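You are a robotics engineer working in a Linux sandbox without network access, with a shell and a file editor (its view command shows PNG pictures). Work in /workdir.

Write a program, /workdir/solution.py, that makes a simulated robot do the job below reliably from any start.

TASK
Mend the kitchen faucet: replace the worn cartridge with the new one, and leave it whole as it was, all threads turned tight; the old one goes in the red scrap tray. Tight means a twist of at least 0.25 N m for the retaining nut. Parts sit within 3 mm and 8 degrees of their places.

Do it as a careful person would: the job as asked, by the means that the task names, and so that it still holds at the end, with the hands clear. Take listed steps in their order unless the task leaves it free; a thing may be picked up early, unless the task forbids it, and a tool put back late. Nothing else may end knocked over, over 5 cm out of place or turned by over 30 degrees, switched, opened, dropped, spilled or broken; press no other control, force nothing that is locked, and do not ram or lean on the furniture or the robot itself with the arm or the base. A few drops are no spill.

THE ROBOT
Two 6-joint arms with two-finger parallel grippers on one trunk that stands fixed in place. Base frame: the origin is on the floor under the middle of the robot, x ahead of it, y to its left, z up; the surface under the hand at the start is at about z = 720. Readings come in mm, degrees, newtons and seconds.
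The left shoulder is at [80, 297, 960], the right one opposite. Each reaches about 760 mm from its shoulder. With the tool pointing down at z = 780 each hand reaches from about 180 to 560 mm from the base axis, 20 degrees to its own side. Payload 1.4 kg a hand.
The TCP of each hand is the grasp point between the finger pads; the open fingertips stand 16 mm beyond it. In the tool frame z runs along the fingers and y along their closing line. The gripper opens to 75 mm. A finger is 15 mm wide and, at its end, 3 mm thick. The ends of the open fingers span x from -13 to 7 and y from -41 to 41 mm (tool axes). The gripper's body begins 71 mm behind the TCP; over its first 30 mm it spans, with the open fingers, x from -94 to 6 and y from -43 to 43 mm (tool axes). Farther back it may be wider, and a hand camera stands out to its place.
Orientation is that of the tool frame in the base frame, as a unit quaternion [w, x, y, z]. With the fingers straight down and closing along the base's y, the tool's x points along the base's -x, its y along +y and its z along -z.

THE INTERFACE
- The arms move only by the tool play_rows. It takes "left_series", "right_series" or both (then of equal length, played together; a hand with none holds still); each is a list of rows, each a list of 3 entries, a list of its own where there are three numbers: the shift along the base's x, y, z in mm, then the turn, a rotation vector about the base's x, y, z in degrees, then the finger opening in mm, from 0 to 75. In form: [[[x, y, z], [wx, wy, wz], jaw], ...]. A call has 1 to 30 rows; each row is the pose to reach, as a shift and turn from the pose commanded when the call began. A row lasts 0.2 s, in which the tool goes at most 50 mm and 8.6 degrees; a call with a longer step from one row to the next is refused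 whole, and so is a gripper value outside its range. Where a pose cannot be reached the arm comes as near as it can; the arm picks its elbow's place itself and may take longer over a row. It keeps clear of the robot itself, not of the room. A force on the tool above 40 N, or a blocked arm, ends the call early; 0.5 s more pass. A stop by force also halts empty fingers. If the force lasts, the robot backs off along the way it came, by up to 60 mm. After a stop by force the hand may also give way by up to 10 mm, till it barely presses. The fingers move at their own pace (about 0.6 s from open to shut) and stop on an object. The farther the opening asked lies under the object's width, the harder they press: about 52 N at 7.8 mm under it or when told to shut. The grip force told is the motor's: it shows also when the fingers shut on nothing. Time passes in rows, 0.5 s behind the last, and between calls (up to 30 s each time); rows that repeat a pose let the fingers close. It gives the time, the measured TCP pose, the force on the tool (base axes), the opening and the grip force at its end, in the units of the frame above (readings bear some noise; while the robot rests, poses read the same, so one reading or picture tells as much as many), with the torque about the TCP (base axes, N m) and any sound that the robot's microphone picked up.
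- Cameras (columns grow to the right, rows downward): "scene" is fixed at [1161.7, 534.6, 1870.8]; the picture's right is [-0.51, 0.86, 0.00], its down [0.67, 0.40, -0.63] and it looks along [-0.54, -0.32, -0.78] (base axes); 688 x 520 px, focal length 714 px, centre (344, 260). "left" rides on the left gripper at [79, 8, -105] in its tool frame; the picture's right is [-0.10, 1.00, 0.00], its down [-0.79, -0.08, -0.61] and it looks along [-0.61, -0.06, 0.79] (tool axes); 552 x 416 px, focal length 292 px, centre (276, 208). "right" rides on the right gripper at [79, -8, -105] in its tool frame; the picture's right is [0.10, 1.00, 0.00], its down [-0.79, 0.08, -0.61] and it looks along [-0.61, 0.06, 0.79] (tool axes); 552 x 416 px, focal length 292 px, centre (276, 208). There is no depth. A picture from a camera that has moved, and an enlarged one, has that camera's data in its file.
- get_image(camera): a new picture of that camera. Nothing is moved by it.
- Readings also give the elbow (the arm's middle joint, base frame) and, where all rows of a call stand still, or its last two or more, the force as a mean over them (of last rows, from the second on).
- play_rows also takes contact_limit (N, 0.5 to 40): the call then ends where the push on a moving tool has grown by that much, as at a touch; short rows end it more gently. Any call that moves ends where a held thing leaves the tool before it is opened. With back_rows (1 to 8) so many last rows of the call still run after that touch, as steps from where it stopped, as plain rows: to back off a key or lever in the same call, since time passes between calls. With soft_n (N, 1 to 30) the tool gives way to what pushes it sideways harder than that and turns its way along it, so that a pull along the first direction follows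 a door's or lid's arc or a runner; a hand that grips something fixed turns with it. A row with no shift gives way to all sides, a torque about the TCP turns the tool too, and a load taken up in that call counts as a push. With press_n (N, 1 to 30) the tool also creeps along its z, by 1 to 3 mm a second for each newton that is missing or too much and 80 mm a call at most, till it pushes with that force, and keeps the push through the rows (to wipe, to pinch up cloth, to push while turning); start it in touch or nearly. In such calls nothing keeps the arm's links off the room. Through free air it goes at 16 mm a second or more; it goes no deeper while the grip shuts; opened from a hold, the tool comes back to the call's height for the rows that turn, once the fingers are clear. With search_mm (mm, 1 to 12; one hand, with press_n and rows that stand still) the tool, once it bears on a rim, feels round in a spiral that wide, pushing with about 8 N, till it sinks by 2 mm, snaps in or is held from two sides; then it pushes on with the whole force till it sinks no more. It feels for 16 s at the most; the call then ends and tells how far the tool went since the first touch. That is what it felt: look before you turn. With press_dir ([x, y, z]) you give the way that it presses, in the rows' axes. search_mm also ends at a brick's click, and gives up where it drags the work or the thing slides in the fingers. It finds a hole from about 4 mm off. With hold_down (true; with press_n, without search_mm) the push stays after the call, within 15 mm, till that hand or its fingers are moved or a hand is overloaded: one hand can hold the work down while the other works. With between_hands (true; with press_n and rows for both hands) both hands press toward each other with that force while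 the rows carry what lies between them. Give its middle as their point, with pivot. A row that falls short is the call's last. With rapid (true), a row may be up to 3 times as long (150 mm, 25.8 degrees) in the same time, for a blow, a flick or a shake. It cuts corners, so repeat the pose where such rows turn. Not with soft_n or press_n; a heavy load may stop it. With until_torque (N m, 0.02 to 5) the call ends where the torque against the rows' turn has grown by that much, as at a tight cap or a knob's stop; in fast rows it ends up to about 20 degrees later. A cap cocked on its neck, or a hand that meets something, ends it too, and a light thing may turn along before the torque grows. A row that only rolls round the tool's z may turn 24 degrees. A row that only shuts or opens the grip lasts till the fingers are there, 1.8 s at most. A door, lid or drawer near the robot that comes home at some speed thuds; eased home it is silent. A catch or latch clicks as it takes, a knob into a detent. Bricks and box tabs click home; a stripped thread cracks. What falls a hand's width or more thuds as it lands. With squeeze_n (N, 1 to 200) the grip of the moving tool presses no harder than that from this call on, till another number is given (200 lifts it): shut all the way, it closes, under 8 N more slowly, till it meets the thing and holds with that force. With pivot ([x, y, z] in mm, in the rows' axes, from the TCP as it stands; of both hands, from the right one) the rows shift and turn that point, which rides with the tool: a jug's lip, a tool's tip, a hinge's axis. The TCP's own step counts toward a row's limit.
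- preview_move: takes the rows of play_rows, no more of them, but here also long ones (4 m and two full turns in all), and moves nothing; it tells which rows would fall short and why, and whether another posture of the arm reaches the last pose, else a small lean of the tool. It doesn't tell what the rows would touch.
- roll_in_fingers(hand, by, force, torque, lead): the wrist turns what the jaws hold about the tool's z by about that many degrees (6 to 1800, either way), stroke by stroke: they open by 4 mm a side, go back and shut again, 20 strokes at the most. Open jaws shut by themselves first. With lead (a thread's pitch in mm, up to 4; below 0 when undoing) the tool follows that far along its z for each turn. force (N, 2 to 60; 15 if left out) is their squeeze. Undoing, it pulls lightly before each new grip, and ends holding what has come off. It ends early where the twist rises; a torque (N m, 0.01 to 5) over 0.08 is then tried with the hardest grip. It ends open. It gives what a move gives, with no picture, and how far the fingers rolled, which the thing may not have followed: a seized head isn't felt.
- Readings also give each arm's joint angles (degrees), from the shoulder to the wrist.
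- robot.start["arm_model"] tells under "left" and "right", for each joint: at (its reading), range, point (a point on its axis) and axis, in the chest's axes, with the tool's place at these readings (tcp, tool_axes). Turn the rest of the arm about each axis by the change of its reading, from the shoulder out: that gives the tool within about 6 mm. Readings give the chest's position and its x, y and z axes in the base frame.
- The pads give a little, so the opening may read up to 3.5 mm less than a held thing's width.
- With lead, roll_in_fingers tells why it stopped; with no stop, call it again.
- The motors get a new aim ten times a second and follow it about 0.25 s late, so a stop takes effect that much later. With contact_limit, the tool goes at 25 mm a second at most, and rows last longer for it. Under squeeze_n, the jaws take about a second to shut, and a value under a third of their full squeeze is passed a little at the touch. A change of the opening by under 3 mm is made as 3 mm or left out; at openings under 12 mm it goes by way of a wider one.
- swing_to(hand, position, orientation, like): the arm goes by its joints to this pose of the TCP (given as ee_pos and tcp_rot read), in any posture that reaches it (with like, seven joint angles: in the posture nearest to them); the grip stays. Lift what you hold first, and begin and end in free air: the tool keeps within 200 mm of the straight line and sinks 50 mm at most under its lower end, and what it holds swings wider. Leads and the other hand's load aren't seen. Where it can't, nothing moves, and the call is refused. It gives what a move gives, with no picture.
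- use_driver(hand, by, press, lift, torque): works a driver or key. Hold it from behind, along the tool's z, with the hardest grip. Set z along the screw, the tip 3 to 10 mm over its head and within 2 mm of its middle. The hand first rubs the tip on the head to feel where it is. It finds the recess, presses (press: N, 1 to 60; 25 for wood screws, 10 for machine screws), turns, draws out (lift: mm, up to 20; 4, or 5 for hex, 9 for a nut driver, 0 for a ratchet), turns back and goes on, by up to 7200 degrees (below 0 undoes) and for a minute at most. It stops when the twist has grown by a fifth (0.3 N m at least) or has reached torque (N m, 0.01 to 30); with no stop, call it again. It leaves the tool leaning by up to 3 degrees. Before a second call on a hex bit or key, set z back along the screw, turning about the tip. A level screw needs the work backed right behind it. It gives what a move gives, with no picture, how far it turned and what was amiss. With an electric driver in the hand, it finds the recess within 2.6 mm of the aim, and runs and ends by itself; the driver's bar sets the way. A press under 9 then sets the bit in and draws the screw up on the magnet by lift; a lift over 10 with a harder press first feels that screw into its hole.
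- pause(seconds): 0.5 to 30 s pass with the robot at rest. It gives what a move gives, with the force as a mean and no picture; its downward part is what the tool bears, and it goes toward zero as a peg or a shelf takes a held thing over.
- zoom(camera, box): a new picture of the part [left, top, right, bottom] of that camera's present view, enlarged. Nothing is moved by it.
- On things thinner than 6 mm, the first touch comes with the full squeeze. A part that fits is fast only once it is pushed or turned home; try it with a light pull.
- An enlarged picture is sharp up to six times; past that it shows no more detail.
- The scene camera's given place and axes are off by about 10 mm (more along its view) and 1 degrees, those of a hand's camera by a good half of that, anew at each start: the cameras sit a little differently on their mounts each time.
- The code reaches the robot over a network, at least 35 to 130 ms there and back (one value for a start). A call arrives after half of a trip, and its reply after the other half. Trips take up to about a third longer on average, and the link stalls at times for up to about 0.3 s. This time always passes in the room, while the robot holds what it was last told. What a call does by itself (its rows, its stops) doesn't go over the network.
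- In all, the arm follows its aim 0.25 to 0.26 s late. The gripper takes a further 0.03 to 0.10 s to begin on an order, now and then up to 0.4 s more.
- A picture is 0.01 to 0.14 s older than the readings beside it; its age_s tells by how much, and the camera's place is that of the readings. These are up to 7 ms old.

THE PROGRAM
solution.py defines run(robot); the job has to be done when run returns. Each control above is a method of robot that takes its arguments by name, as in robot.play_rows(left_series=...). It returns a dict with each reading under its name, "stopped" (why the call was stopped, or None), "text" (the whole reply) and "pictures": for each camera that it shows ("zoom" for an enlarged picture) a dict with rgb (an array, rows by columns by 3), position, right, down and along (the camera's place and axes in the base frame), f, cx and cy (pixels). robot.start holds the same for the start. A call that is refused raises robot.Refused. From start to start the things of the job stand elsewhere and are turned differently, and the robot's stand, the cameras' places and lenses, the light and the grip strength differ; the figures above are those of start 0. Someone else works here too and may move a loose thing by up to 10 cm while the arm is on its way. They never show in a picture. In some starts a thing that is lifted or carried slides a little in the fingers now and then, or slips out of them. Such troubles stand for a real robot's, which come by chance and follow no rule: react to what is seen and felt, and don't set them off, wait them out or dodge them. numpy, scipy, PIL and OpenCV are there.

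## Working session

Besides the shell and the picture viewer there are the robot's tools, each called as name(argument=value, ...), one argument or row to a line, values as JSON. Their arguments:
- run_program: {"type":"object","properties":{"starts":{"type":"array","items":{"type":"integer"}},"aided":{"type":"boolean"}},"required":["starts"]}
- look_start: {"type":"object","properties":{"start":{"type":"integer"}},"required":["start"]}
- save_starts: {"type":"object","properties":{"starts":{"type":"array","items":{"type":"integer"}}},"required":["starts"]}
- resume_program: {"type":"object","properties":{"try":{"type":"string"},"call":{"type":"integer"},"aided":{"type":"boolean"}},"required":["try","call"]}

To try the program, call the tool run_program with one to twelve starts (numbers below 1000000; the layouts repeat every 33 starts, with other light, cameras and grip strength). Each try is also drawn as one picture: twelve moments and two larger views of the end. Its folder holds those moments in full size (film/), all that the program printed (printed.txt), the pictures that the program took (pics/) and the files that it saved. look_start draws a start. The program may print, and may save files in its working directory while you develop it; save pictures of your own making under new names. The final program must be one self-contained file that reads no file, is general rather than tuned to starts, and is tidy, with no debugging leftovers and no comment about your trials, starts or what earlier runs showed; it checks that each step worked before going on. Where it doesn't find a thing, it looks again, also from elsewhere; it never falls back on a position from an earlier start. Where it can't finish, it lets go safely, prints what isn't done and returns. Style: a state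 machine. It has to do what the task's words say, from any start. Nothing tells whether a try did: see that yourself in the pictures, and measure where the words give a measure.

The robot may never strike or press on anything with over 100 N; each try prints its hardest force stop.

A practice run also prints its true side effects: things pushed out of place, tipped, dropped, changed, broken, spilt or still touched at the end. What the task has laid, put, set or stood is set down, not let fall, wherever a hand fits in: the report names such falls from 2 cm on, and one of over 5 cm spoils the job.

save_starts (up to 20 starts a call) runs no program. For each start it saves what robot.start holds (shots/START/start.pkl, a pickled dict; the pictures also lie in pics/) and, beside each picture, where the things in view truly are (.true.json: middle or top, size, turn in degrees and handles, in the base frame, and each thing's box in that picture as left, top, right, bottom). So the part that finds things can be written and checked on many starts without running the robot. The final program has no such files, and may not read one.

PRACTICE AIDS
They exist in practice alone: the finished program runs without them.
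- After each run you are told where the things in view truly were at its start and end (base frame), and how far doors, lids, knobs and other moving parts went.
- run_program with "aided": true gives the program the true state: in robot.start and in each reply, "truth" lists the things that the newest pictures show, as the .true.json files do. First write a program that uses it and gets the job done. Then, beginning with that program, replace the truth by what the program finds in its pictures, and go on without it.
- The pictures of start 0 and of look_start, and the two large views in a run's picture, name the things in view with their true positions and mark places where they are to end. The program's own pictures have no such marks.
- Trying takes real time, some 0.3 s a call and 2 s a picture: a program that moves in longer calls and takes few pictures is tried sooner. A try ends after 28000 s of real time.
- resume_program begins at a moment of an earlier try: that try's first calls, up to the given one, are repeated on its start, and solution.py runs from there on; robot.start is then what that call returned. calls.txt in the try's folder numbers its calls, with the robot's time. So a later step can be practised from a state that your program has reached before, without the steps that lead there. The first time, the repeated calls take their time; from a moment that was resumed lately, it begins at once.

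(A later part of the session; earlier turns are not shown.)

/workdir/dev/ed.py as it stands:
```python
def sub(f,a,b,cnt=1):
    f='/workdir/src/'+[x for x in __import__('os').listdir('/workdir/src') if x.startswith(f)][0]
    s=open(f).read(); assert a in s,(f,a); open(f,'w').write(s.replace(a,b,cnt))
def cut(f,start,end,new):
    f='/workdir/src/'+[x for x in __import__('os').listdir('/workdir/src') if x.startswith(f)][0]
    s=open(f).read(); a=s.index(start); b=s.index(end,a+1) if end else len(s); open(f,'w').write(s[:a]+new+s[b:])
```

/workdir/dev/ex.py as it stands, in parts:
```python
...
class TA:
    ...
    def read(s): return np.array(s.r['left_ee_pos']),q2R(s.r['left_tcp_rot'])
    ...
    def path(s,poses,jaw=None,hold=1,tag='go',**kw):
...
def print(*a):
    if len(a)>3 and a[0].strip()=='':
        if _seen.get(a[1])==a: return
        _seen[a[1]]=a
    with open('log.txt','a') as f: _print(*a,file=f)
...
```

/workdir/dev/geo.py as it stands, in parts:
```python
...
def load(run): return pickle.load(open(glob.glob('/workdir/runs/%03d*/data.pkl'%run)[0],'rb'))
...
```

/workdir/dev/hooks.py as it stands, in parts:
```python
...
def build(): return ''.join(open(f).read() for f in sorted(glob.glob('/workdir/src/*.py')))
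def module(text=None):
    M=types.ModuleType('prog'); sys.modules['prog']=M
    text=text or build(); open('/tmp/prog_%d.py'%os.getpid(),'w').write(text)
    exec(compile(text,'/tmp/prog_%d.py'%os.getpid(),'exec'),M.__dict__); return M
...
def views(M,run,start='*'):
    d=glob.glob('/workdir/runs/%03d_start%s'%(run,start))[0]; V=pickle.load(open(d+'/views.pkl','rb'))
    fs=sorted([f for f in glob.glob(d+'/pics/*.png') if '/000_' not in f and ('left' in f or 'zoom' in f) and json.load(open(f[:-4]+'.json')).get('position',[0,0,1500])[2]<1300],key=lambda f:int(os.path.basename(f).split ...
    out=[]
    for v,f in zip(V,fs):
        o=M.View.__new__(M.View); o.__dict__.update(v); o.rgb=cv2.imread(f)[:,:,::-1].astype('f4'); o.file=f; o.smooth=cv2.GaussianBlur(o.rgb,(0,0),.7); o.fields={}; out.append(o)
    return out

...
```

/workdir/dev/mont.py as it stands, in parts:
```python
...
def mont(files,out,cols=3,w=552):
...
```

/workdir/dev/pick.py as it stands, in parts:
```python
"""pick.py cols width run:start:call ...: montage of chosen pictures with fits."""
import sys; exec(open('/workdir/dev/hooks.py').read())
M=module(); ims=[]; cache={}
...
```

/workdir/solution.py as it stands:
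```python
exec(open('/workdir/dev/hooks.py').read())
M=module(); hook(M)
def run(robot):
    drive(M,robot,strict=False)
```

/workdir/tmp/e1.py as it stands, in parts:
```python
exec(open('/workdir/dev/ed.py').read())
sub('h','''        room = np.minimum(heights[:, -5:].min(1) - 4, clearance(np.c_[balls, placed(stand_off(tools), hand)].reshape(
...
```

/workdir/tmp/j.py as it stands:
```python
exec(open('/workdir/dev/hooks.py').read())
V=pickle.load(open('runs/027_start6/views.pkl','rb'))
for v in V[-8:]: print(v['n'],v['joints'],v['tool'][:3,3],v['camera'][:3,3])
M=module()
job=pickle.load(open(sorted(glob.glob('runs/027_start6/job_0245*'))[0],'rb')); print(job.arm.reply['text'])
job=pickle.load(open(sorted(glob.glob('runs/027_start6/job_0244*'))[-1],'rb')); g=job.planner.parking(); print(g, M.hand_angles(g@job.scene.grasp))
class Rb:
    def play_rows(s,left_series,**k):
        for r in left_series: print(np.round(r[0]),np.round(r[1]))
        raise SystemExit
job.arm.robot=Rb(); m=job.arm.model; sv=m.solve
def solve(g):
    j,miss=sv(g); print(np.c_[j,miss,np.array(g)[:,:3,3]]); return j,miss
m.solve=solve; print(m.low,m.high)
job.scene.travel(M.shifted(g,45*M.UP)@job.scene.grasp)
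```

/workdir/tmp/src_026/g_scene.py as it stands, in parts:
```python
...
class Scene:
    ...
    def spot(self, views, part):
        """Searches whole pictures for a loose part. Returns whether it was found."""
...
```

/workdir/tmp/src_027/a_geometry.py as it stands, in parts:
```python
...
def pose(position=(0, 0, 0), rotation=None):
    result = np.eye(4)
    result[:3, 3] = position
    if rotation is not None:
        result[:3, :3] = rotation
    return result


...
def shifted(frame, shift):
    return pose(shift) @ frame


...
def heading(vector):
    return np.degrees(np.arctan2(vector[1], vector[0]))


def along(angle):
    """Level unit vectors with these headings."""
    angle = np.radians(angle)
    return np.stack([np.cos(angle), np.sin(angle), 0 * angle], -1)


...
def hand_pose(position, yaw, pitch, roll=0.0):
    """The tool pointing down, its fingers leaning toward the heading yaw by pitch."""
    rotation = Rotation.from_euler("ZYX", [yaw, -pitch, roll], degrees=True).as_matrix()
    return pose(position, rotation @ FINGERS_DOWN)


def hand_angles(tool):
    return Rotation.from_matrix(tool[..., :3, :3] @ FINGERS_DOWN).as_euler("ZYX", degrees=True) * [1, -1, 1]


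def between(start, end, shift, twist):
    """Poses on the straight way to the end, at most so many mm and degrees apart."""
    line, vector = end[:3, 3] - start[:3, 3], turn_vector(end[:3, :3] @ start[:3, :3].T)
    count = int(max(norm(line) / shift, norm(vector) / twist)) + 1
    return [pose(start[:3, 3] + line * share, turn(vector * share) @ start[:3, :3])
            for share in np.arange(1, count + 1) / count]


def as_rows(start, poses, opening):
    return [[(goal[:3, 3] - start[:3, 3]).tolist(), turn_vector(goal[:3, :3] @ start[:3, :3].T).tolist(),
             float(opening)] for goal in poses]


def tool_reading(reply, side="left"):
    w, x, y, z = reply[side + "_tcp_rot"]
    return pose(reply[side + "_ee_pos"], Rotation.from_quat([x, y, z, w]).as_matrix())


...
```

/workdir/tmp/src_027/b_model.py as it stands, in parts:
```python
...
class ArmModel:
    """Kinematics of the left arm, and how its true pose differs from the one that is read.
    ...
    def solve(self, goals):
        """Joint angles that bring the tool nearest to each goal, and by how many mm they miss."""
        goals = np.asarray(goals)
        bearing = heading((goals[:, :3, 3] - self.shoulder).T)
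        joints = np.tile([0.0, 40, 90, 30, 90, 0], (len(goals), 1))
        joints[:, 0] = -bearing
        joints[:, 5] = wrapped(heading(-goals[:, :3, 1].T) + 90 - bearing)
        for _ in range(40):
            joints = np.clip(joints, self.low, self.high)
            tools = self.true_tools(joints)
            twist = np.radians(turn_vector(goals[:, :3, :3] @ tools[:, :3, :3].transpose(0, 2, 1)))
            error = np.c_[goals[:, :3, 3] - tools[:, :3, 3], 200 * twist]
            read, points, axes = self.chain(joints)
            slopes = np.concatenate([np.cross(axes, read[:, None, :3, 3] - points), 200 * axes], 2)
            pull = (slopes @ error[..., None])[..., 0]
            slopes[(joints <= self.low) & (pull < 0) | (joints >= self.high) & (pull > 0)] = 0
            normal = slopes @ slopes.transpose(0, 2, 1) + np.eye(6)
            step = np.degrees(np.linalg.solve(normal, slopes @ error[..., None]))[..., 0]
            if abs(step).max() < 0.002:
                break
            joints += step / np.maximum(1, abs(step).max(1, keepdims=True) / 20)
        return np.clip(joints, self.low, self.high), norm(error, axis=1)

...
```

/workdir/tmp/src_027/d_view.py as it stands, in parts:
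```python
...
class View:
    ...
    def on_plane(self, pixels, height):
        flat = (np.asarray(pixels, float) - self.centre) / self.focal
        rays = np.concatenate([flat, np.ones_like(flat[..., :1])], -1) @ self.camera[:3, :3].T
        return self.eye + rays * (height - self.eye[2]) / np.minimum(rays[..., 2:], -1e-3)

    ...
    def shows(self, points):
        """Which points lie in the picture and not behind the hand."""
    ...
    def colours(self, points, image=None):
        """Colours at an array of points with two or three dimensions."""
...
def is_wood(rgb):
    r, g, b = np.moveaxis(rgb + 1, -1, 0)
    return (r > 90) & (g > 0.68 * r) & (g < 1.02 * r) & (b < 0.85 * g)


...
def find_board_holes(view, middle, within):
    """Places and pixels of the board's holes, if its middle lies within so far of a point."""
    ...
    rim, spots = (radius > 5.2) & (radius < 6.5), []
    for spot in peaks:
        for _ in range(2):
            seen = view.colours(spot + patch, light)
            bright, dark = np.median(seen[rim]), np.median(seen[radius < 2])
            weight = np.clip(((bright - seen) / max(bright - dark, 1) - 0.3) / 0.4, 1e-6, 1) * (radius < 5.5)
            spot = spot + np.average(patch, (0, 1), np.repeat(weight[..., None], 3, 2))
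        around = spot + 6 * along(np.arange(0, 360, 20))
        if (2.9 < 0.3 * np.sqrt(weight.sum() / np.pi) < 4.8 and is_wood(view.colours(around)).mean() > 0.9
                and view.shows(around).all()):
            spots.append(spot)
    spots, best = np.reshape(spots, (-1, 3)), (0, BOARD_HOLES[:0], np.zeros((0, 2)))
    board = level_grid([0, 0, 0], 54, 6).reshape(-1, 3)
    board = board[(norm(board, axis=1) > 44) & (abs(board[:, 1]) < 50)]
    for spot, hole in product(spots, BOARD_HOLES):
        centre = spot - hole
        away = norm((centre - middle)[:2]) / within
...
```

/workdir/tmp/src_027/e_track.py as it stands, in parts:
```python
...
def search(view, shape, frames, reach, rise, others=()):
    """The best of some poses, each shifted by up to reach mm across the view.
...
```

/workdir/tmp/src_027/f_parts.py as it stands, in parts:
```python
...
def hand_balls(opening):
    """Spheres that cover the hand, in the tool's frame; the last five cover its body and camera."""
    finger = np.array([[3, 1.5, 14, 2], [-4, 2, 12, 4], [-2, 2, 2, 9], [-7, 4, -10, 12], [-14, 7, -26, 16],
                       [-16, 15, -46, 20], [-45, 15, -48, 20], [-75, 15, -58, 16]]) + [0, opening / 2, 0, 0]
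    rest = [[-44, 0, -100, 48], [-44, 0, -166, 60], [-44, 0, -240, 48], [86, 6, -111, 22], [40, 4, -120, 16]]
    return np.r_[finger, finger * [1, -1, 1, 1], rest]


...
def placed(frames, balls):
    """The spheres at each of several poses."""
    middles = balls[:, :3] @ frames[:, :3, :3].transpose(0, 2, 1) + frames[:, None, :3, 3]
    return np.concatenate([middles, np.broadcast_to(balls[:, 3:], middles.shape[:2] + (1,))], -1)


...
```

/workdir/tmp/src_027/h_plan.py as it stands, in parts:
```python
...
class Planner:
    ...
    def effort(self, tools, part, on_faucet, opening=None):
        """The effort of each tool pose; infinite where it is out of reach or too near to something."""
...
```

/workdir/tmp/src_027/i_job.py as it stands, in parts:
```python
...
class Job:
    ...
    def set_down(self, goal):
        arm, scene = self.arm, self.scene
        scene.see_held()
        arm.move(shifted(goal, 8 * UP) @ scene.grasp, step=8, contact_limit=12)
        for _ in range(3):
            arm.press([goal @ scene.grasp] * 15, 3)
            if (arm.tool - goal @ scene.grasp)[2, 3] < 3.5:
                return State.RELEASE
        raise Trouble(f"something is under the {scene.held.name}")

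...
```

```bash
cd /workdir; cat > tmp/a.py <<'X'
exec(open('/workdir/dev/hooks.py').read())
src=build().replace("        if (2.9 < 0.3 * np.sqrt","        if DBG: print('   ',spot.round(), round(0.3*np.sqrt(weight.sum()/np.pi),2), is_wood(view.colours(around)).mean().round(2), view.shows(around).all(), view.colours(around).mean(0).round()) if is_wood(view.colours(around)).mean()>.5 else 0\n        if (2.9 < 0.3 * np.sqrt")
M=module(src); M.DBG=True
for s,ns in ((16,(3,5,7,15)),):
    for v in views(M,27,s):
        if v.n in ns:
            print(s,v.n,M.find_board_holes(v, v.on_plane(v.centre - [0, 70], 18), 200)[0].tolist())
M.DBG=False
for s in (0,2,3,4,5,6,11,13,14,17,18):
    v=views(M,27,s)[0]; print(s,len(M.find_board_holes(v, v.on_plane(v.centre - [0, 70], 18), 200)[0]),end='; ')
X
python tmp/a.py
```

```text
    [412.  76.  18.] 3.55 0.89 True [186. 173. 139.]
    [415. 171.  18.] 3.53 0.78 True [195. 183. 151.]
    [527. 167.  18.] 3.1 0.89 True [196. 183. 146.]
16 3 []
    [411.  75.  18.] 3.55 1.0 True [207. 193. 156.]
    [415. 170.  18.] 3.58 0.78 True [222. 208. 170.]
    [527. 166.  18.] 3.26 0.83 True [223. 209. 168.]
    [683. 230.  18.] 2.95 0.67 True [223. 211. 176.]
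16 5 [[-58.0, -48.0, 18.0]]
    [420.  78.  18.] 3.53 1.0 True [187. 174. 138.]
16 7 [[-58.0, -48.0, 18.0]]
    [411.  75.  18.] 3.53 0.94 True [179. 166. 134.]
    [415. 170.  18.] 3.59 0.78 True [188. 175. 144.]
    [527. 165.  18.] 3.15 0.94 True [190. 177. 141.]
16 15 [[-58.0, -48.0, 18.0], [58.0, 48.0, 18.0]]
0 3; 2 3; 3 3; 4 2; 5 2; 6 3; 11 2; 13 3; 14 1; 17 2; 18 3; 
```

save_starts(
  starts=[33,34,35,36,37,38,39,40,41,42,43,44,45,46,47,48,49,50,51,52],
)

```text
shots/33: start.pkl, pics/000_scene.true.json, pics/000_right.true.json, pics/000_left.true.json
shots/34: start.pkl, pics/000_scene.true.json, pics/000_right.true.json, pics/000_left.true.json
shots/35: start.pkl, pics/000_scene.true.json, pics/000_right.true.json, pics/000_left.true.json
shots/36: start.pkl, pics/000_scene.true.json, pics/000_right.true.json, pics/000_left.true.json
shots/37: start.pkl, pics/000_scene.true.json, pics/000_right.true.json, pics/000_left.true.json
shots/38: start.pkl, pics/000_scene.true.json, pics/000_right.true.json, pics/000_left.true.json
shots/39: start.pkl, pics/000_scene.true.json, pics/000_right.true.json, pics/000_left.true.json
shots/40: start.pkl, pics/000_scene.true.json, pics/000_right.true.json, pics/000_left.true.json
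shots/41: start.pkl, pics/000_scene.true.json, pics/000_right.true.json, pics/000_left.true.json
shots/42: start.pkl, pics/000_scene.true.json, pics/000_right.true.json, pics/000_left.true.json
shots/43: start.pkl, pics/000_scene.true.json, pics/000_right.true.json, pics/000_left.true.json
shots/44: start.pkl, pics/000_scene.true.json, pics/000_right.true.json, pics/000_left.true.json
shots/45: start.pkl, pics/000_scene.true.json, pics/000_right.true.json, pics/000_left.true.json
shots/46: start.pkl, pics/000_scene.true.json, pics/000_right.true.json, pics/000_left.true.json
shots/47: start.pkl, pics/000_scene.true.json, pics/000_right.true.json, pics/000_left.true.json
shots/48: start.pkl, pics/000_scene.true.json, pics/000_right.true.json, pics/000_left.true.json
shots/49: start.pkl, pics/000_scene.true.json, pics/000_right.true.json, pics/000_left.true.json
shots/50: start.pkl, pics/000_scene.true.json, pics/000_right.true.json, pics/000_left.true.json
shots/51: start.pkl, pics/000_scene.true.json, pics/000_right.true.json, pics/000_left.true.json
shots/52: start.pkl, pics/000_scene.true.json, pics/000_right.true.json, pics/000_left.true.json
```

save_starts(
  starts=[66,67,68,69,70,71,72,73,74,75,76,77,78,79,80,81,82,83,84,85],
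)

```text
shots/66: start.pkl, pics/000_scene.true.json, pics/000_right.true.json, pics/000_left.true.json
shots/67: start.pkl, pics/000_scene.true.json, pics/000_right.true.json, pics/000_left.true.json
shots/68: start.pkl, pics/000_scene.true.json, pics/000_right.true.json, pics/000_left.true.json
shots/69: start.pkl, pics/000_scene.true.json, pics/000_right.true.json, pics/000_left.true.json
shots/70: start.pkl, pics/000_scene.true.json, pics/000_right.true.json, pics/000_left.true.json
shots/71: start.pkl, pics/000_scene.true.json, pics/000_right.true.json, pics/000_left.true.json
shots/72: start.pkl, pics/000_scene.true.json, pics/000_right.true.json, pics/000_left.true.json
shots/73: start.pkl, pics/000_scene.true.json, pics/000_right.true.json, pics/000_left.true.json
shots/74: start.pkl, pics/000_scene.true.json, pics/000_right.true.json, pics/000_left.true.json
shots/75: start.pkl, pics/000_scene.true.json, pics/000_right.true.json, pics/000_left.true.json
shots/76: start.pkl, pics/000_scene.true.json, pics/000_right.true.json, pics/000_left.true.json
shots/77: start.pkl, pics/000_scene.true.json, pics/000_right.true.json, pics/000_left.true.json
shots/78: start.pkl, pics/000_scene.true.json, pics/000_right.true.json, pics/000_left.true.json
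shots/79: start.pkl, pics/000_scene.true.json, pics/000_right.true.json, pics/000_left.true.json
shots/80: start.pkl, pics/000_scene.true.json, pics/000_right.true.json, pics/000_left.true.json
shots/81: start.pkl, pics/000_scene.true.json, pics/000_right.true.json, pics/000_left.true.json
shots/82: start.pkl, pics/000_scene.true.json, pics/000_right.true.json, pics/000_left.true.json
shots/83: start.pkl, pics/000_scene.true.json, pics/000_right.true.json, pics/000_left.true.json
shots/84: start.pkl, pics/000_scene.true.json, pics/000_right.true.json, pics/000_left.true.json
shots/85: start.pkl, pics/000_scene.true.json, pics/000_right.true.json, pics/000_left.true.json
```

```bash
cd /workdir; cat > tmp/a.py <<'X'
import sys; sys.path.insert(0,'dev'); from mont import mont
import cv2,numpy as np,json
S=list(range(20))+list(range(33,53))+list(range(66,86))
ims=[]
for s in S:
    im=cv2.imread(f'shots/{s}/pics/000_left.png'); cv2.putText(im,str(s),(5,40),0,1.5,(0,255,0),3); ims.append(im)
mont(ims,'tmp/m.png',10,190)
for s in range(20):
    o=[]
    for k in (0,33,66):
        T={t['name']:t for c in ('scene','left','right') for t in json.load(open(f'shots/{s+k}/pics/000_{c}.true.json'))['things']}
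        o.append((T['dome cover']['centre'][:2],T['new cartridge']['centre'][:2],T['new cartridge']['yaw']))
    if s<5 or o[0]!=o[1] or o[0]!=o[2]: print(s,o)
X
python tmp/a.py
```

```text
0 [([480.0, 120.0], [425.0, 233.0], 15.0), ([480.0, 120.0], [425.0, 233.0], 15.0), ([480.0, 120.0], [425.0, 233.0], 15.0)]
1 [([430.0, 120.0], [424.0, -4.0], -120.0), ([430.0, 120.0], [424.0, -4.0], -120.0), ([430.0, 120.0], [424.0, -4.0], -120.0)]
2 [([530.0, 170.0], [654.0, 59.0], -60.0), ([530.0, 170.0], [654.0, 59.0], -60.0), ([530.0, 170.0], [654.0, 59.0], -60.0)]
3 [([530.0, 220.0], [698.0, 76.0], -36.0), ([530.0, 220.0], [698.0, 76.0], -36.0), ([530.0, 220.0], [698.0, 76.0], -36.0)]
4 [([430.0, 120.0], [471.0, -42.0], 8.0), ([430.0, 120.0], [471.0, -42.0], 8.0), ([430.0, 120.0], [471.0, -42.0], 8.0)]
12 [([430.0, 170.0], [600.0, 0.0], -115.0), ([430.0, 170.0], [600.0, 0.0], -115.0), ([430.0, 170.0], [600.0, 1.0], -115.0)]
15 [([480.0, 120.0], [591.0, 16.0], 176.0), ([480.0, 120.0], [591.0, 15.0], 176.0), ([480.0, 120.0], [591.0, 15.0], 176.0)]
16 [([480.0, 120.0], [675.0, -60.0], -159.0), ([480.0, 120.0], [675.0, -59.0], -159.0), ([480.0, 120.0], [675.0, -59.0], -159.0)]
```

View /workdir/tmp/m.png

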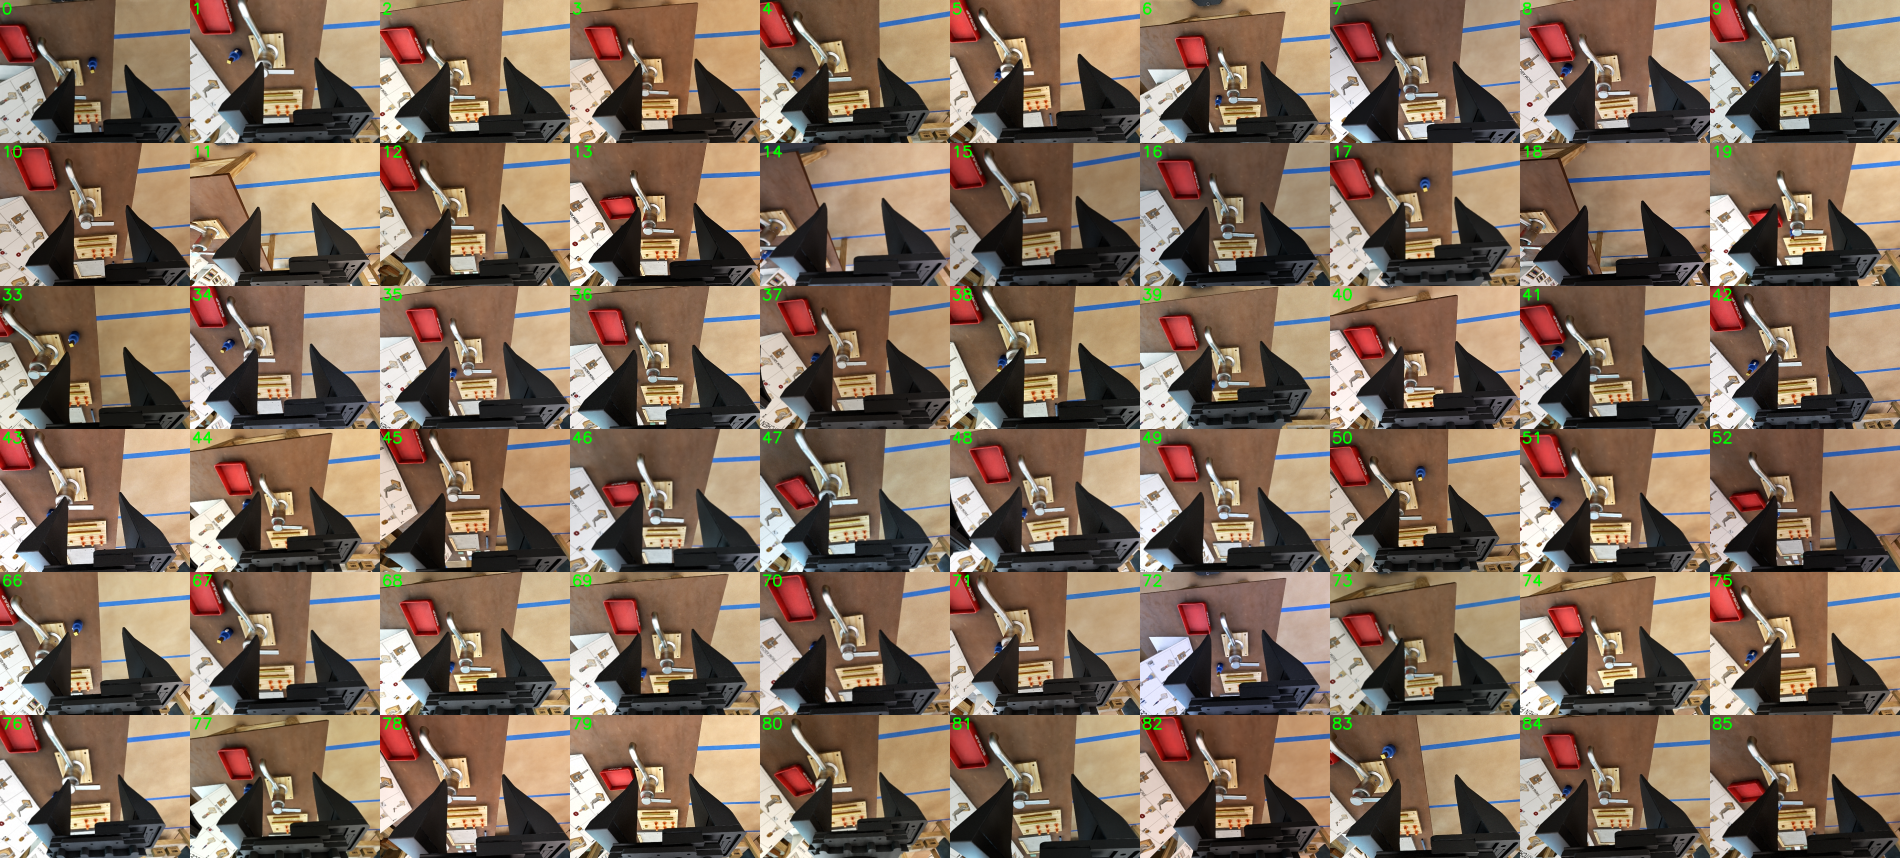

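```bash
cd /workdir; cat > tmp/a.py <<'X'
import cv2,numpy as np,json
np.set_printoptions(precision=2,suppress=True,linewidth=200)
S=list(range(20))+list(range(33,53))+list(range(66,86))
R=[]
for s in S:
    im=cv2.GaussianBlur(cv2.imread(f'shots/{s}/pics/000_left.png')[:,:,::-1].astype('f4'),(0,0),1).reshape(-1,3)
    L=np.log(im+4); c=L[:,[0,2]]-L[:,1:2]
    ok=(im.max(1)<250)&(im[:,1]>60)
    med=np.median(c[ok],0)
    red=ok|(im[:,0]>60); red&=(c[:,0]>0.7)&(c[:,1]>-.3); 
    # the least warm quarter of the bright pixels
    br=ok&(im[:,1]>130)&(c[:,1]-c[:,0]<.35); w=(c[br][:,0]-c[br][:,1]); pale=np.median(c[br][w<np.percentile(w,15)],0)
    fl=ok&(im[:,1]>120)&(c[:,0]-c[:,1]>med[0]-med[1]-.15); floor=np.median(c[fl],0)
    R.append(np.r_[s,med,pale,floor,np.median(im[fl,1])])
R=np.array(R); print(R[np.argsort(R[:,5]-R[:,6])][::3]); print(R.std(0),R.mean(0)); print((R[:,1:3]-R[:,5:7]).std(0),(R[:,3:5]-R[:,5:7]).std(0))
X
python tmp/a.py
```

```text
[[ 72.     0.14  -0.06  -0.01   0.11   0.12  -0.07 174.05]
 [ 16.     0.13  -0.19  -0.02   0.02   0.12  -0.19 144.22]
 [  9.     0.12  -0.22  -0.03   0.     0.11  -0.22 173.65]
 [ 43.     0.16  -0.19   0.     0.01   0.15  -0.2  192.42]
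 [ 49.     0.15  -0.21  -0.02   0.03   0.13  -0.22 178.4 ]
 [ 35.     0.15  -0.21  -0.02   0.     0.14  -0.22 185.26]
 [ 39.     0.13  -0.23  -0.02  -0.01   0.13  -0.24 167.53]
 [ 14.     0.17  -0.19   0.07  -0.     0.17  -0.2  166.51]
 [ 70.     0.17  -0.22   0.02  -0.     0.16  -0.23 168.82]
 [ 71.     0.16  -0.24   0.    -0.     0.15  -0.24 164.5 ]
 [ 11.     0.14  -0.26   0.04  -0.06   0.14  -0.26 190.22]
 [  2.     0.17  -0.27  -0.01  -0.04   0.14  -0.27 184.53]
 [  0.     0.16  -0.26  -0.02  -0.01   0.16  -0.27 133.52]
 [ 77.     0.14  -0.3   -0.02  -0.03   0.12  -0.31 175.48]
 [  4.     0.17  -0.29   0.    -0.04   0.16  -0.3  164.28]
 [ 51.     0.2   -0.27  -0.    -0.02   0.19  -0.28 175.94]
 [ 75.     0.19  -0.29   0.03  -0.05   0.18  -0.29 181.27]
 [ 12.     0.18  -0.31   0.01  -0.05   0.17  -0.31 173.24]
 [ 33.     0.18  -0.33   0.01  -0.05   0.18  -0.33 148.48]
 [ 45.     0.24  -0.3    0.04  -0.05   0.24  -0.31 153.91]]
[27.55  0.03  0.05  0.03  0.03  0.03  0.05 15.13] [ 42.5    0.17  -0.24   0.    -0.01   0.16  -0.25 169.85]
[0.01 0.  ] [0.02 0.02]
```

```bash
cd /workdir; cat > solution.py <<'X'
exec(open('/workdir/dev/hooks.py').read())
M=module()
import re
def run(robot):
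    here=M.tool_reading(robot.start,'right')
    r=robot.play_rows(right_series=M.as_rows(here,M.between(here,M.hand_pose([240,-400,1020],-35,15),35,7),75))
    here=M.tool_reading(r); out=[]; model=M.ArmModel(robot.start); model.fitted[2]=0
    for y in (-100,0,100,200,300):
      for z in (740,800,900):
        for off,pitch in ((0,0),(0,20),(0,40),(50,20),(-50,20),(90,30)):
            xs=np.arange(400,100,-11)
            yaw=M.heading(np.array([200,y-297]))+off
            P=[M.hand_pose([x,y,z],yaw,pitch) for x in xs]
            t=robot.preview_move(left_series=M.as_rows(here,P,50))['text']
            m=re.search(r"row (\d+)",t)
            out.append((y,z,yaw,pitch,xs,t))
    pickle.dump(out,open('probe.pkl','wb'))
    for o in out[::9]: print(o[:4],o[5][:400])
X
```

```text
(no output)
```

run_program(
  starts=[11],
  aided=true,
)

```text
start 11: the program ran to its end; ended at 12 s after 91 calls; force stops 0; side effects: none; picture: runs/030_start11/film.png
truly, at the start (base frame, mm): new cartridge middle [506.0, -81.0, 760.0], turned -58.0 degrees; dome cover middle [530.0, 70.0, 817.0], turned 180.0 degrees; lever handle middle [530.0, 106.0, 857.0], turned 180.0 degrees; red scrap tray top [380.0, -80.0, 724.0], turned 177.0 degrees; scrap tray middle [380.0, -80.0, 737.0], turned 177.0 degrees; faucet leaflet middle [693.0, -285.0, 853.0], turned -178.0 degrees
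truly, at the end (base frame, mm): new cartridge middle [506.0, -81.0, 760.0], turned -58.0 degrees; dome cover middle [530.0, 70.0, 817.0], turned 180.0 degrees; lever handle middle [530.0, 106.0, 857.0], turned 180.0 degrees; red scrap tray top [380.0, -80.0, 724.0], turned 177.0 degrees; scrap tray middle [380.0, -80.0, 737.0], turned 177.0 degrees
), 0) left hand would fall short: row 1, 2, 3, 4, 5, 18, 19, 20, 21, 22, 23, 24, 25, 26, 27, 28 (row 1: the arm can't take that pose from this posture; short by 38.0 mm and 4.0 degrees; no clear posture reaches the last pose from here)
(-100, 800, np.float64(-13.262024460109139), 20) left hand would fall short: row 20, 21, 22, 23, 24, 25, 26, 27, 28 (row 20: the arm would meet the robot's body; short by 14.0 mm and 0.0 degrees; no clear posture reaches the last pose from here)
(0, 740, np.float64(-56.043648816425964), 0) left hand would fall short: row 18, 19, 20, 21, 22, 23, 24, 25, 26, 27, 28 (row 18: the arm would meet the robot's body; short by 7.0 mm and 0.0 degrees; no clear posture reaches the last pose from here)
(0, 800, np.float64(-6.043648816425964), 20) left hand would fall short: row 20, 21, 22, 23, 24, 25, 26, 27, 28 (row 20: the arm would meet the robot's body; short by 7.0 mm and 0.0 degrees; no clear posture reaches the last pose from here)
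(100, 740, np.float64(-44.56704265271769), 0) left hand would fall short: row 17, 18, 19, 20, 21, 22, 23, 24, 25, 26, 27, 28 (row 17: the arm would meet the robot's body; short by 10.0 mm and 0.0 degrees; no clear posture reaches the last pose from here)
(100, 800, np.float64(5.432957347282311), 20) left hand would fall short: row 20, 21, 22, 23, 24, 25, 26, 27, 28 (row 20: the arm would meet the robot's body; short by 6.0 mm and 0.0 degrees; no clear posture reaches the last pose from here)
(200, 740, np.float64(-25.873385226286093), 0) left hand would fall short: row 15, 16, 17, 18, 19, 20, 21, 22, 23, 24, 25, 26, 27, 28 (row 15: the arm would meet the robot's body; short by 7.0 mm and 0.0 degrees; no clear posture reaches the last pose from here)
(200, 800, np.float64(24.126614773713907), 20) left hand would fall short: row 19, 20, 21, 22, 23, 24, 25, 26, 27, 28 (row 19: the arm would meet the robot's body; short by 11.0 mm and 0.0 degrees; no clear posture reaches the last pose from here)
(300, 740, np.float64(0.8593722436446809), 0) left hand would fall short: row 14, 15, 16, 17, 18, 19, 20, 21, 22, 23, 24, 25, 26, 27, 28 (row 14: the arm would meet the robot's body; short by 6.0 mm and 0.0 degrees; no clear posture reaches the last pose from here)
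(300, 800, np.float64(50.85937224364468), 20) left hand would fall short: row 17, 18, 19, 20, 21, 22, 23, 24, 25, 26, 27, 28 (row 17: the arm would meet the robot's body; short by 4.0 mm and 0.0 degrees; no clear posture reaches the last pose from here)
```

```bash
cd /workdir; cat > tmp/a.py <<'X'
exec(open('/workdir/dev/hooks.py').read())
import re
M=module(); out=pickle.load(open('runs/030_start11/probe.pkl','rb'))
for y,z,yaw,pitch,xs,t in out:
    m=re.search(r"short: row ([\d, ]+)\(row \d+: ([^;]*)",t)
    if not m: print(y,z,round(yaw),pitch,'ok'); continue
    rows=[int(a) for a in m.group(1).split(',')]; k=28
    while k-1 in rows: k-=1
    T=M.hand_pose([xs[k-1],y,z],yaw,pitch); B=M.placed(T[None],M.hand_balls(50))[0]; i=(B[:,0]-B[:,3]).argmin()
    print(y,z,round(yaw),pitch,'x',xs[k-1],'ball',i,(B[i,:3]-[B[i,3],0,0]).round(), m.group(2)[:22] if k==rows[0] else '?')
X
python tmp/a.py | pr -2 -t -w 170
```

```text
-100 740 -63 0 x 213 ball 19 [158. -20. 851.] ?					     100 800 5 20 x 191 ball 19 [ 50.  95. 875.] the arm would meet the
-100 740 -63 20 x 224 ball 19 [154.   9. 815.] the arm would meet the		     100 800 -95 20 x 213 ball 14 [151.	 77. 860.] the arm would meet the
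-100 740 -63 40 x 224 ball 18 [122.   8. 952.] the arm would meet the		     100 800 45 30 x 268 ball 19 [151.	12. 853.] the arm would meet the
-100 740 -13 20 x 290 ball 19 [154. -67. 815.] the arm would meet the		     100 900 -45 0 ok
-100 740 -113 20 x 235 ball 15 [ 162. -131.  820.] the arm would meet the	     100 900 -45 20 ok
-100 740 27 30 x 301 ball 19 [ 160. -153.  793.] the arm would meet the		     100 900 -45 40 ok
-100 800 -63 0 x 213 ball 19 [158. -20. 911.] ?					     100 900 5 20 ok
-100 800 -63 20 x 224 ball 19 [154.   9. 875.] the arm would meet the		     100 900 -95 20 ok
-100 800 -63 40 x 235 ball 18 [ 133.	8. 1012.] the arm would meet the	     100 900 45 30 x 169 ball 19 [ 52.	12. 953.] joint 6 at its end (1
-100 800 -13 20 x 191 ball 19 [ 55. -67. 875.] the arm would meet the		     200 740 -26 0 x 246 ball 19 [149. 243. 851.] the arm would meet the
-100 800 -113 20 x 224 ball 15 [ 151. -131.  880.] the arm would meet the	     200 740 -26 20 x 279 ball 19 [153. 257. 815.] the arm would meet the
-100 800 27 30 x 301 ball 19 [ 160. -153.  853.] the arm would meet the		     200 740 -26 40 x 279 ball 18 [123. 253. 952.] the arm would meet the
-100 900 -63 0 x 103 ball 19 [	48.  -20. 1011.] ?				     200 740 24 20 x 290 ball 19 [157. 157. 815.] the arm would meet the
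-100 900 -63 20 ok								     200 740 -76 20 x 224 ball 17 [160. 215. 911.] the arm would meet the
-100 900 -63 40 ok								     200 740 64 30 x 235 ball 19 [151.	86. 793.] the arm would meet the
-100 900 -13 20 ok								     200 800 -26 0 x 191 ball 19 [ 94. 243. 911.] the arm would meet the
-100 900 -113 20 x 103 ball 15 [  30. -131.  980.] ?				     200 800 -26 20 x 213 ball 19 [ 87. 257. 875.] the arm would meet the
-100 900 27 30 x 103 ball 19 [ -38. -153.  953.] ?				     200 800 -26 40 x 301 ball 18 [ 145.  253. 1012.] the arm would meet the
0 740 -56 0 x 213 ball 19 [148.	 75. 851.] the arm would meet the		     200 800 24 20 x 202 ball 19 [ 69. 157. 875.] the arm would meet the
0 740 -56 20 x 235 ball 19 [152. 102. 815.] the arm would meet the		     200 800 -76 20 x 224 ball 17 [160. 215. 971.] the arm would meet the
0 740 -56 40 x 224 ball 18 [109. 100. 952.] the arm would meet the		     200 800 64 30 x 235 ball 19 [151.	86. 853.] the arm would meet the
0 740 -6 20 x 290 ball 19 [151.	 18. 815.] the arm would meet the		     200 900 -26 0 x 158 ball 19 [  61.	 243. 1011.] the arm would meet the
0 740 -106 20 x 235 ball 15 [167. -38. 820.] the arm would meet the		     200 900 -26 20 x 224 ball 19 [ 98. 257. 975.] the arm would meet the
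0 740 34 30 x 290 ball 19 [157. -68. 793.] the arm would meet the		     200 900 -26 40 x 257 ball 18 [ 101.  253. 1112.] the arm would meet the
0 800 -56 0 x 213 ball 19 [148.	 75. 911.] the arm would meet the		     200 900 24 20 x 147 ball 19 [ 14. 157. 975.] the arm would meet the
0 800 -56 20 x 224 ball 19 [141. 102. 875.] the arm would meet the		     200 900 -76 20 x 147 ball 17 [  83.  215. 1071.] the arm would meet the
0 800 -56 40 x 246 ball 18 [ 131.  100. 1012.] the arm would meet the		     200 900 64 30 x 180 ball 19 [ 96.	86. 953.] joint 6 at its end (1
0 800 -6 20 x 191 ball 19 [ 52.	 18. 875.] the arm would meet the		     300 740 1 0 x 257 ball 19 [149. 305. 851.] the arm would meet the
0 800 -106 20 x 224 ball 15 [156. -38. 880.] the arm would meet the		     300 740 1 20 x 290 ball 19 [149. 304. 815.] the arm would meet the
0 800 34 30 x 290 ball 19 [157. -68. 853.] the arm would meet the		     300 740 1 40 x 301 ball 18 [132. 298. 952.] the arm would meet the
0 900 -56 0 ok									     300 740 51 20 x 257 ball 19 [155. 212. 815.] the arm would meet the
0 900 -56 20 ok									     300 740 -49 20 x 246 ball 19 [151. 394. 815.] the arm would meet the
0 900 -56 40 ok									     300 740 91 30 x 224 ball 6 [164. 314. 804.] the arm would meet the
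0 900 -6 20 x 103 ball 19 [-36.	 18. 975.] the arm would meet the		     300 800 1 0 x 213 ball 19 [105. 305. 911.] the arm would meet the
0 900 -106 20 ok								     300 800 1 20 x 235 ball 19 [ 94. 304. 875.] the arm would meet the
0 900 34 30 x 136 ball 19 [  3. -68. 953.] joint 6 at its end (1		     300 800 1 40 x 312 ball 18 [ 143.	298. 1012.] the arm would meet the
100 740 -45 0 x 224 ball 19 [145. 165. 851.] the arm would meet the		     300 800 51 20 x 224 ball 19 [122. 212. 875.] the arm would meet the
100 740 -45 20 x 257 ball 19 [155. 188. 815.] the arm would meet the		     300 800 -49 20 x 224 ball 19 [129. 394. 875.] the arm would meet the
100 740 -45 40 x 246 ball 18 [112. 185. 952.] the arm would meet the		     300 800 91 30 x 213 ball 6 [153. 314. 864.] the arm would meet the
100 740 5 20 x 290 ball 19 [149.  95. 815.] the arm would meet the		     300 900 1 0 x 202 ball 19 [  94.  305. 1011.] the arm would meet the
100 740 -95 20 x 224 ball 14 [162.  77. 800.] the arm would meet the		     300 900 1 20 x 246 ball 19 [105. 304. 975.] the arm would meet the
100 740 45 30 x 279 ball 19 [162.  12. 793.] the arm would meet the		     300 900 1 40 x 279 ball 18 [ 110.	298. 1112.] the arm would meet the
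100 800 -45 0 x 202 ball 19 [123. 165. 911.] the arm would meet the		     300 900 51 20 x 180 ball 19 [ 78. 212. 975.] the arm would meet the
100 800 -45 20 x 224 ball 19 [122. 188. 875.] the arm would meet the		     300 900 -49 20 x 180 ball 19 [ 85. 394. 975.] the arm would meet the
100 800 -45 40 x 268 ball 18 [ 134.  185. 1012.] the arm would meet the		     300 900 91 30 x 180 ball 6 [120. 314. 964.] the arm would meet the
```

```bash
cd /workdir; cat > tmp/e2.py <<'X'
exec(open('/workdir/dev/ed.py').read())
sub('b','''            pull = (slopes @ error[..., None])[..., 0]
            slopes[(joints <= self.low) & (pull < 0) | (joints >= self.high) & (pull > 0)] = 0
            normal = slopes @ slopes.transpose(0, 2, 1) + np.eye(6)
            step = np.degrees(np.linalg.solve(normal, slopes @ error[..., None]))[..., 0]
''','''            for _ in range(3):
                normal = slopes @ slopes.transpose(0, 2, 1) + 10 * np.eye(6)
                step = np.degrees(np.linalg.solve(normal, slopes @ error[..., None]))[..., 0]
                slopes[(joints <= self.low) & (step < 0) | (joints >= self.high) & (step > 0)] = 0
''')
X
python tmp/e2.py; python tmp/j.py | sed -n '/-146/,$p' | head -22
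cat > tmp/a.py <<'X'
exec(open('/workdir/dev/hooks.py').read())
M=module(); globals().update({k:v for k,v in vars(M).items() if not k.startswith('__')})
job=pickle.load(open(sorted(glob.glob('runs/027_start16/job_0222*'))[0],'rb')); m=job.arm.model
rng=np.random.default_rng(0)
G=np.array([hand_pose(rng.uniform([-250,-250,20],[260,200,260]),rng.uniform(-120,90),rng.uniform(-40,60),rng.uniform(-20,20)) for _ in range(4000)])
t0=time.time(); j,miss=m.solve(G); print(time.time()-t0)
G2=shifted(G,[1,1,1]); j2,miss2=m.solve(G2)
jump=abs(j-j2).max(1)
for lo,hi in ((0,.5),(.5,10),(10,45),(45,1000)):
    k=(np.minimum(miss,miss2)>=lo)&(np.minimum(miss,miss2)<hi); print(lo,hi,k.sum(),(jump[k]>3).sum(),jump[k].max())
k=np.flatnonzero((jump>3)&(np.minimum(miss,miss2)<45))[:8]
for i in k: print(G[i,:3,3],hand_angles(G[i]),j[i],j2[i],miss[i],miss2[i])
# reach map for the cartridge
S=job.scene; P=job.planner; S.leaflet=S.leaflet[:0]; S.others=lambda *a:[]
for tips in (38,46,62):
  g=np.array([[hand_pose([0,0,0],yaw,p) for p in range(0,81,2)] for yaw in range(-90,30,10)])
  g[...,:2,3]=-g[...,:2,:3]@PAD; g[...,2,3]=tips-g[...,2,:3]@FINGERTIP
  o=[]
  for d in range(660,780,10):
    p=m.shoulder*[1,1,0]+d*along(-35.); e=P.effort(pose(p)@g,S.new,False); i=np.unravel_index(e.argmin(),e.shape)
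    o.append('%d:%s'%(d,'-' if not np.isfinite(e.min()) else '%d/%.0f'%(2*i[1],e.min())))
  print(tips,*o)
X
python tmp/a.py
```

```text
[-146.  -86.   21.  -86.    4. -116.] [171. 116. 173.  86. 176. 116.]
[[  17.39   75.88   25.     31.02   97.86    6.98    0.    179.65  -99.41  107.28]
 [  17.38   74.43   21.     35.84   97.82    6.91    2.98  179.65  -99.41  139.5 ]
 [  17.37   71.17   21.     38.03   97.77    6.79    8.01  179.65  -99.41  171.72]
 [  17.36   68.     21.     39.87   97.72    6.65   14.15  179.65  -99.41  203.95]
 [  16.62   67.45   21.     41.55   92.13    0.95    7.03  169.16  -99.68  203.95]
 [  15.83   66.95   21.     43.47   86.41   -4.96    1.35  158.66  -99.94  203.95]
 [  15.03   61.7    31.01   39.82   80.7   -11.06    0.    148.16 -100.21  203.95]
 [  14.24   58.55   36.8    38.62   75.13  -17.35    0.    137.67 -100.48  203.95]
 [  13.49   57.09   39.2    39.83   69.76  -23.97    0.    127.17 -100.74  203.95]
 [  12.82   56.84   39.19   42.99   64.71  -31.02    0.    116.68 -101.01  203.95]
 [  12.23   57.78   36.82   48.13   60.09  -38.6     0.    106.18 -101.28  203.95]
 [  11.75   60.36   31.19   55.71   56.    -46.81    0.     95.68 -101.54  203.95]
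 [  11.4    65.27   21.     66.12   52.57  -55.53    0.98   85.19 -101.81  203.95]
 [  11.21   65.22   21.     70.9    49.93  -64.23    5.7    74.69 -102.08  203.95]
 [  11.17   65.21   21.     75.94   48.07  -73.17   11.12   64.19 -102.34  203.95]
 [  11.15   68.13   21.     74.76   48.1   -74.15    5.55   64.19 -102.34  176.65]
 [  11.13   71.09   21.     73.29   48.09  -74.99    0.79   64.19 -102.34  149.35]
 [  11.12   68.56   32.24   64.82   48.09  -75.13    0.     64.19 -102.34  122.05]
 [  11.12   68.45   38.66   58.51   48.09  -75.13    0.     64.19 -102.34   94.75]
 [  11.12   68.45   38.66   58.51   48.09  -75.13    0.     64.19 -102.34   94.75]]
[ 0. -0. 32.] [ 0. -0.  0.]
1.0547192096710205
0 0.5 1756 1 3.3263514698891328
0.5 10 158 1 5.586981972119574
10 45 564 0 0.9269412728595654
45 1000 1522 5 17.466289231638406
[167.14 181.36  78.84] [ 79.91   6.75 -18.02] [-3.32 77.2  24.33 61.5  91.47 72.89] [-3.42 78.73 21.   63.29 91.44 72.8 ] 4.3522176246754204e-13 0.02223888203659478
[ -14.7  -110.56   40.17] [-83.45  19.11 -16.9 ] [ 30.99  82.37  21.    80.41  64.39 -57.89] [ 30.16  81.31  21.    86.    63.61 -61.59] 4.719875082173474 25.586482741044808
38 660:44/7 670:46/8 680:50/9 690:52/11 700:56/13 710:56/17 720:58/28 730:- 740:- 750:- 760:- 770:-
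46 660:44/7 670:48/8 680:50/9 690:52/11 700:56/12 710:58/15 720:60/19 730:62/31 740:- 750:- 760:- 770:-
62 660:44/7 670:48/8 680:50/9 690:52/11 700:56/12 710:58/14 720:62/17 730:64/20 740:66/28 750:70/46 760:- 770:-
```

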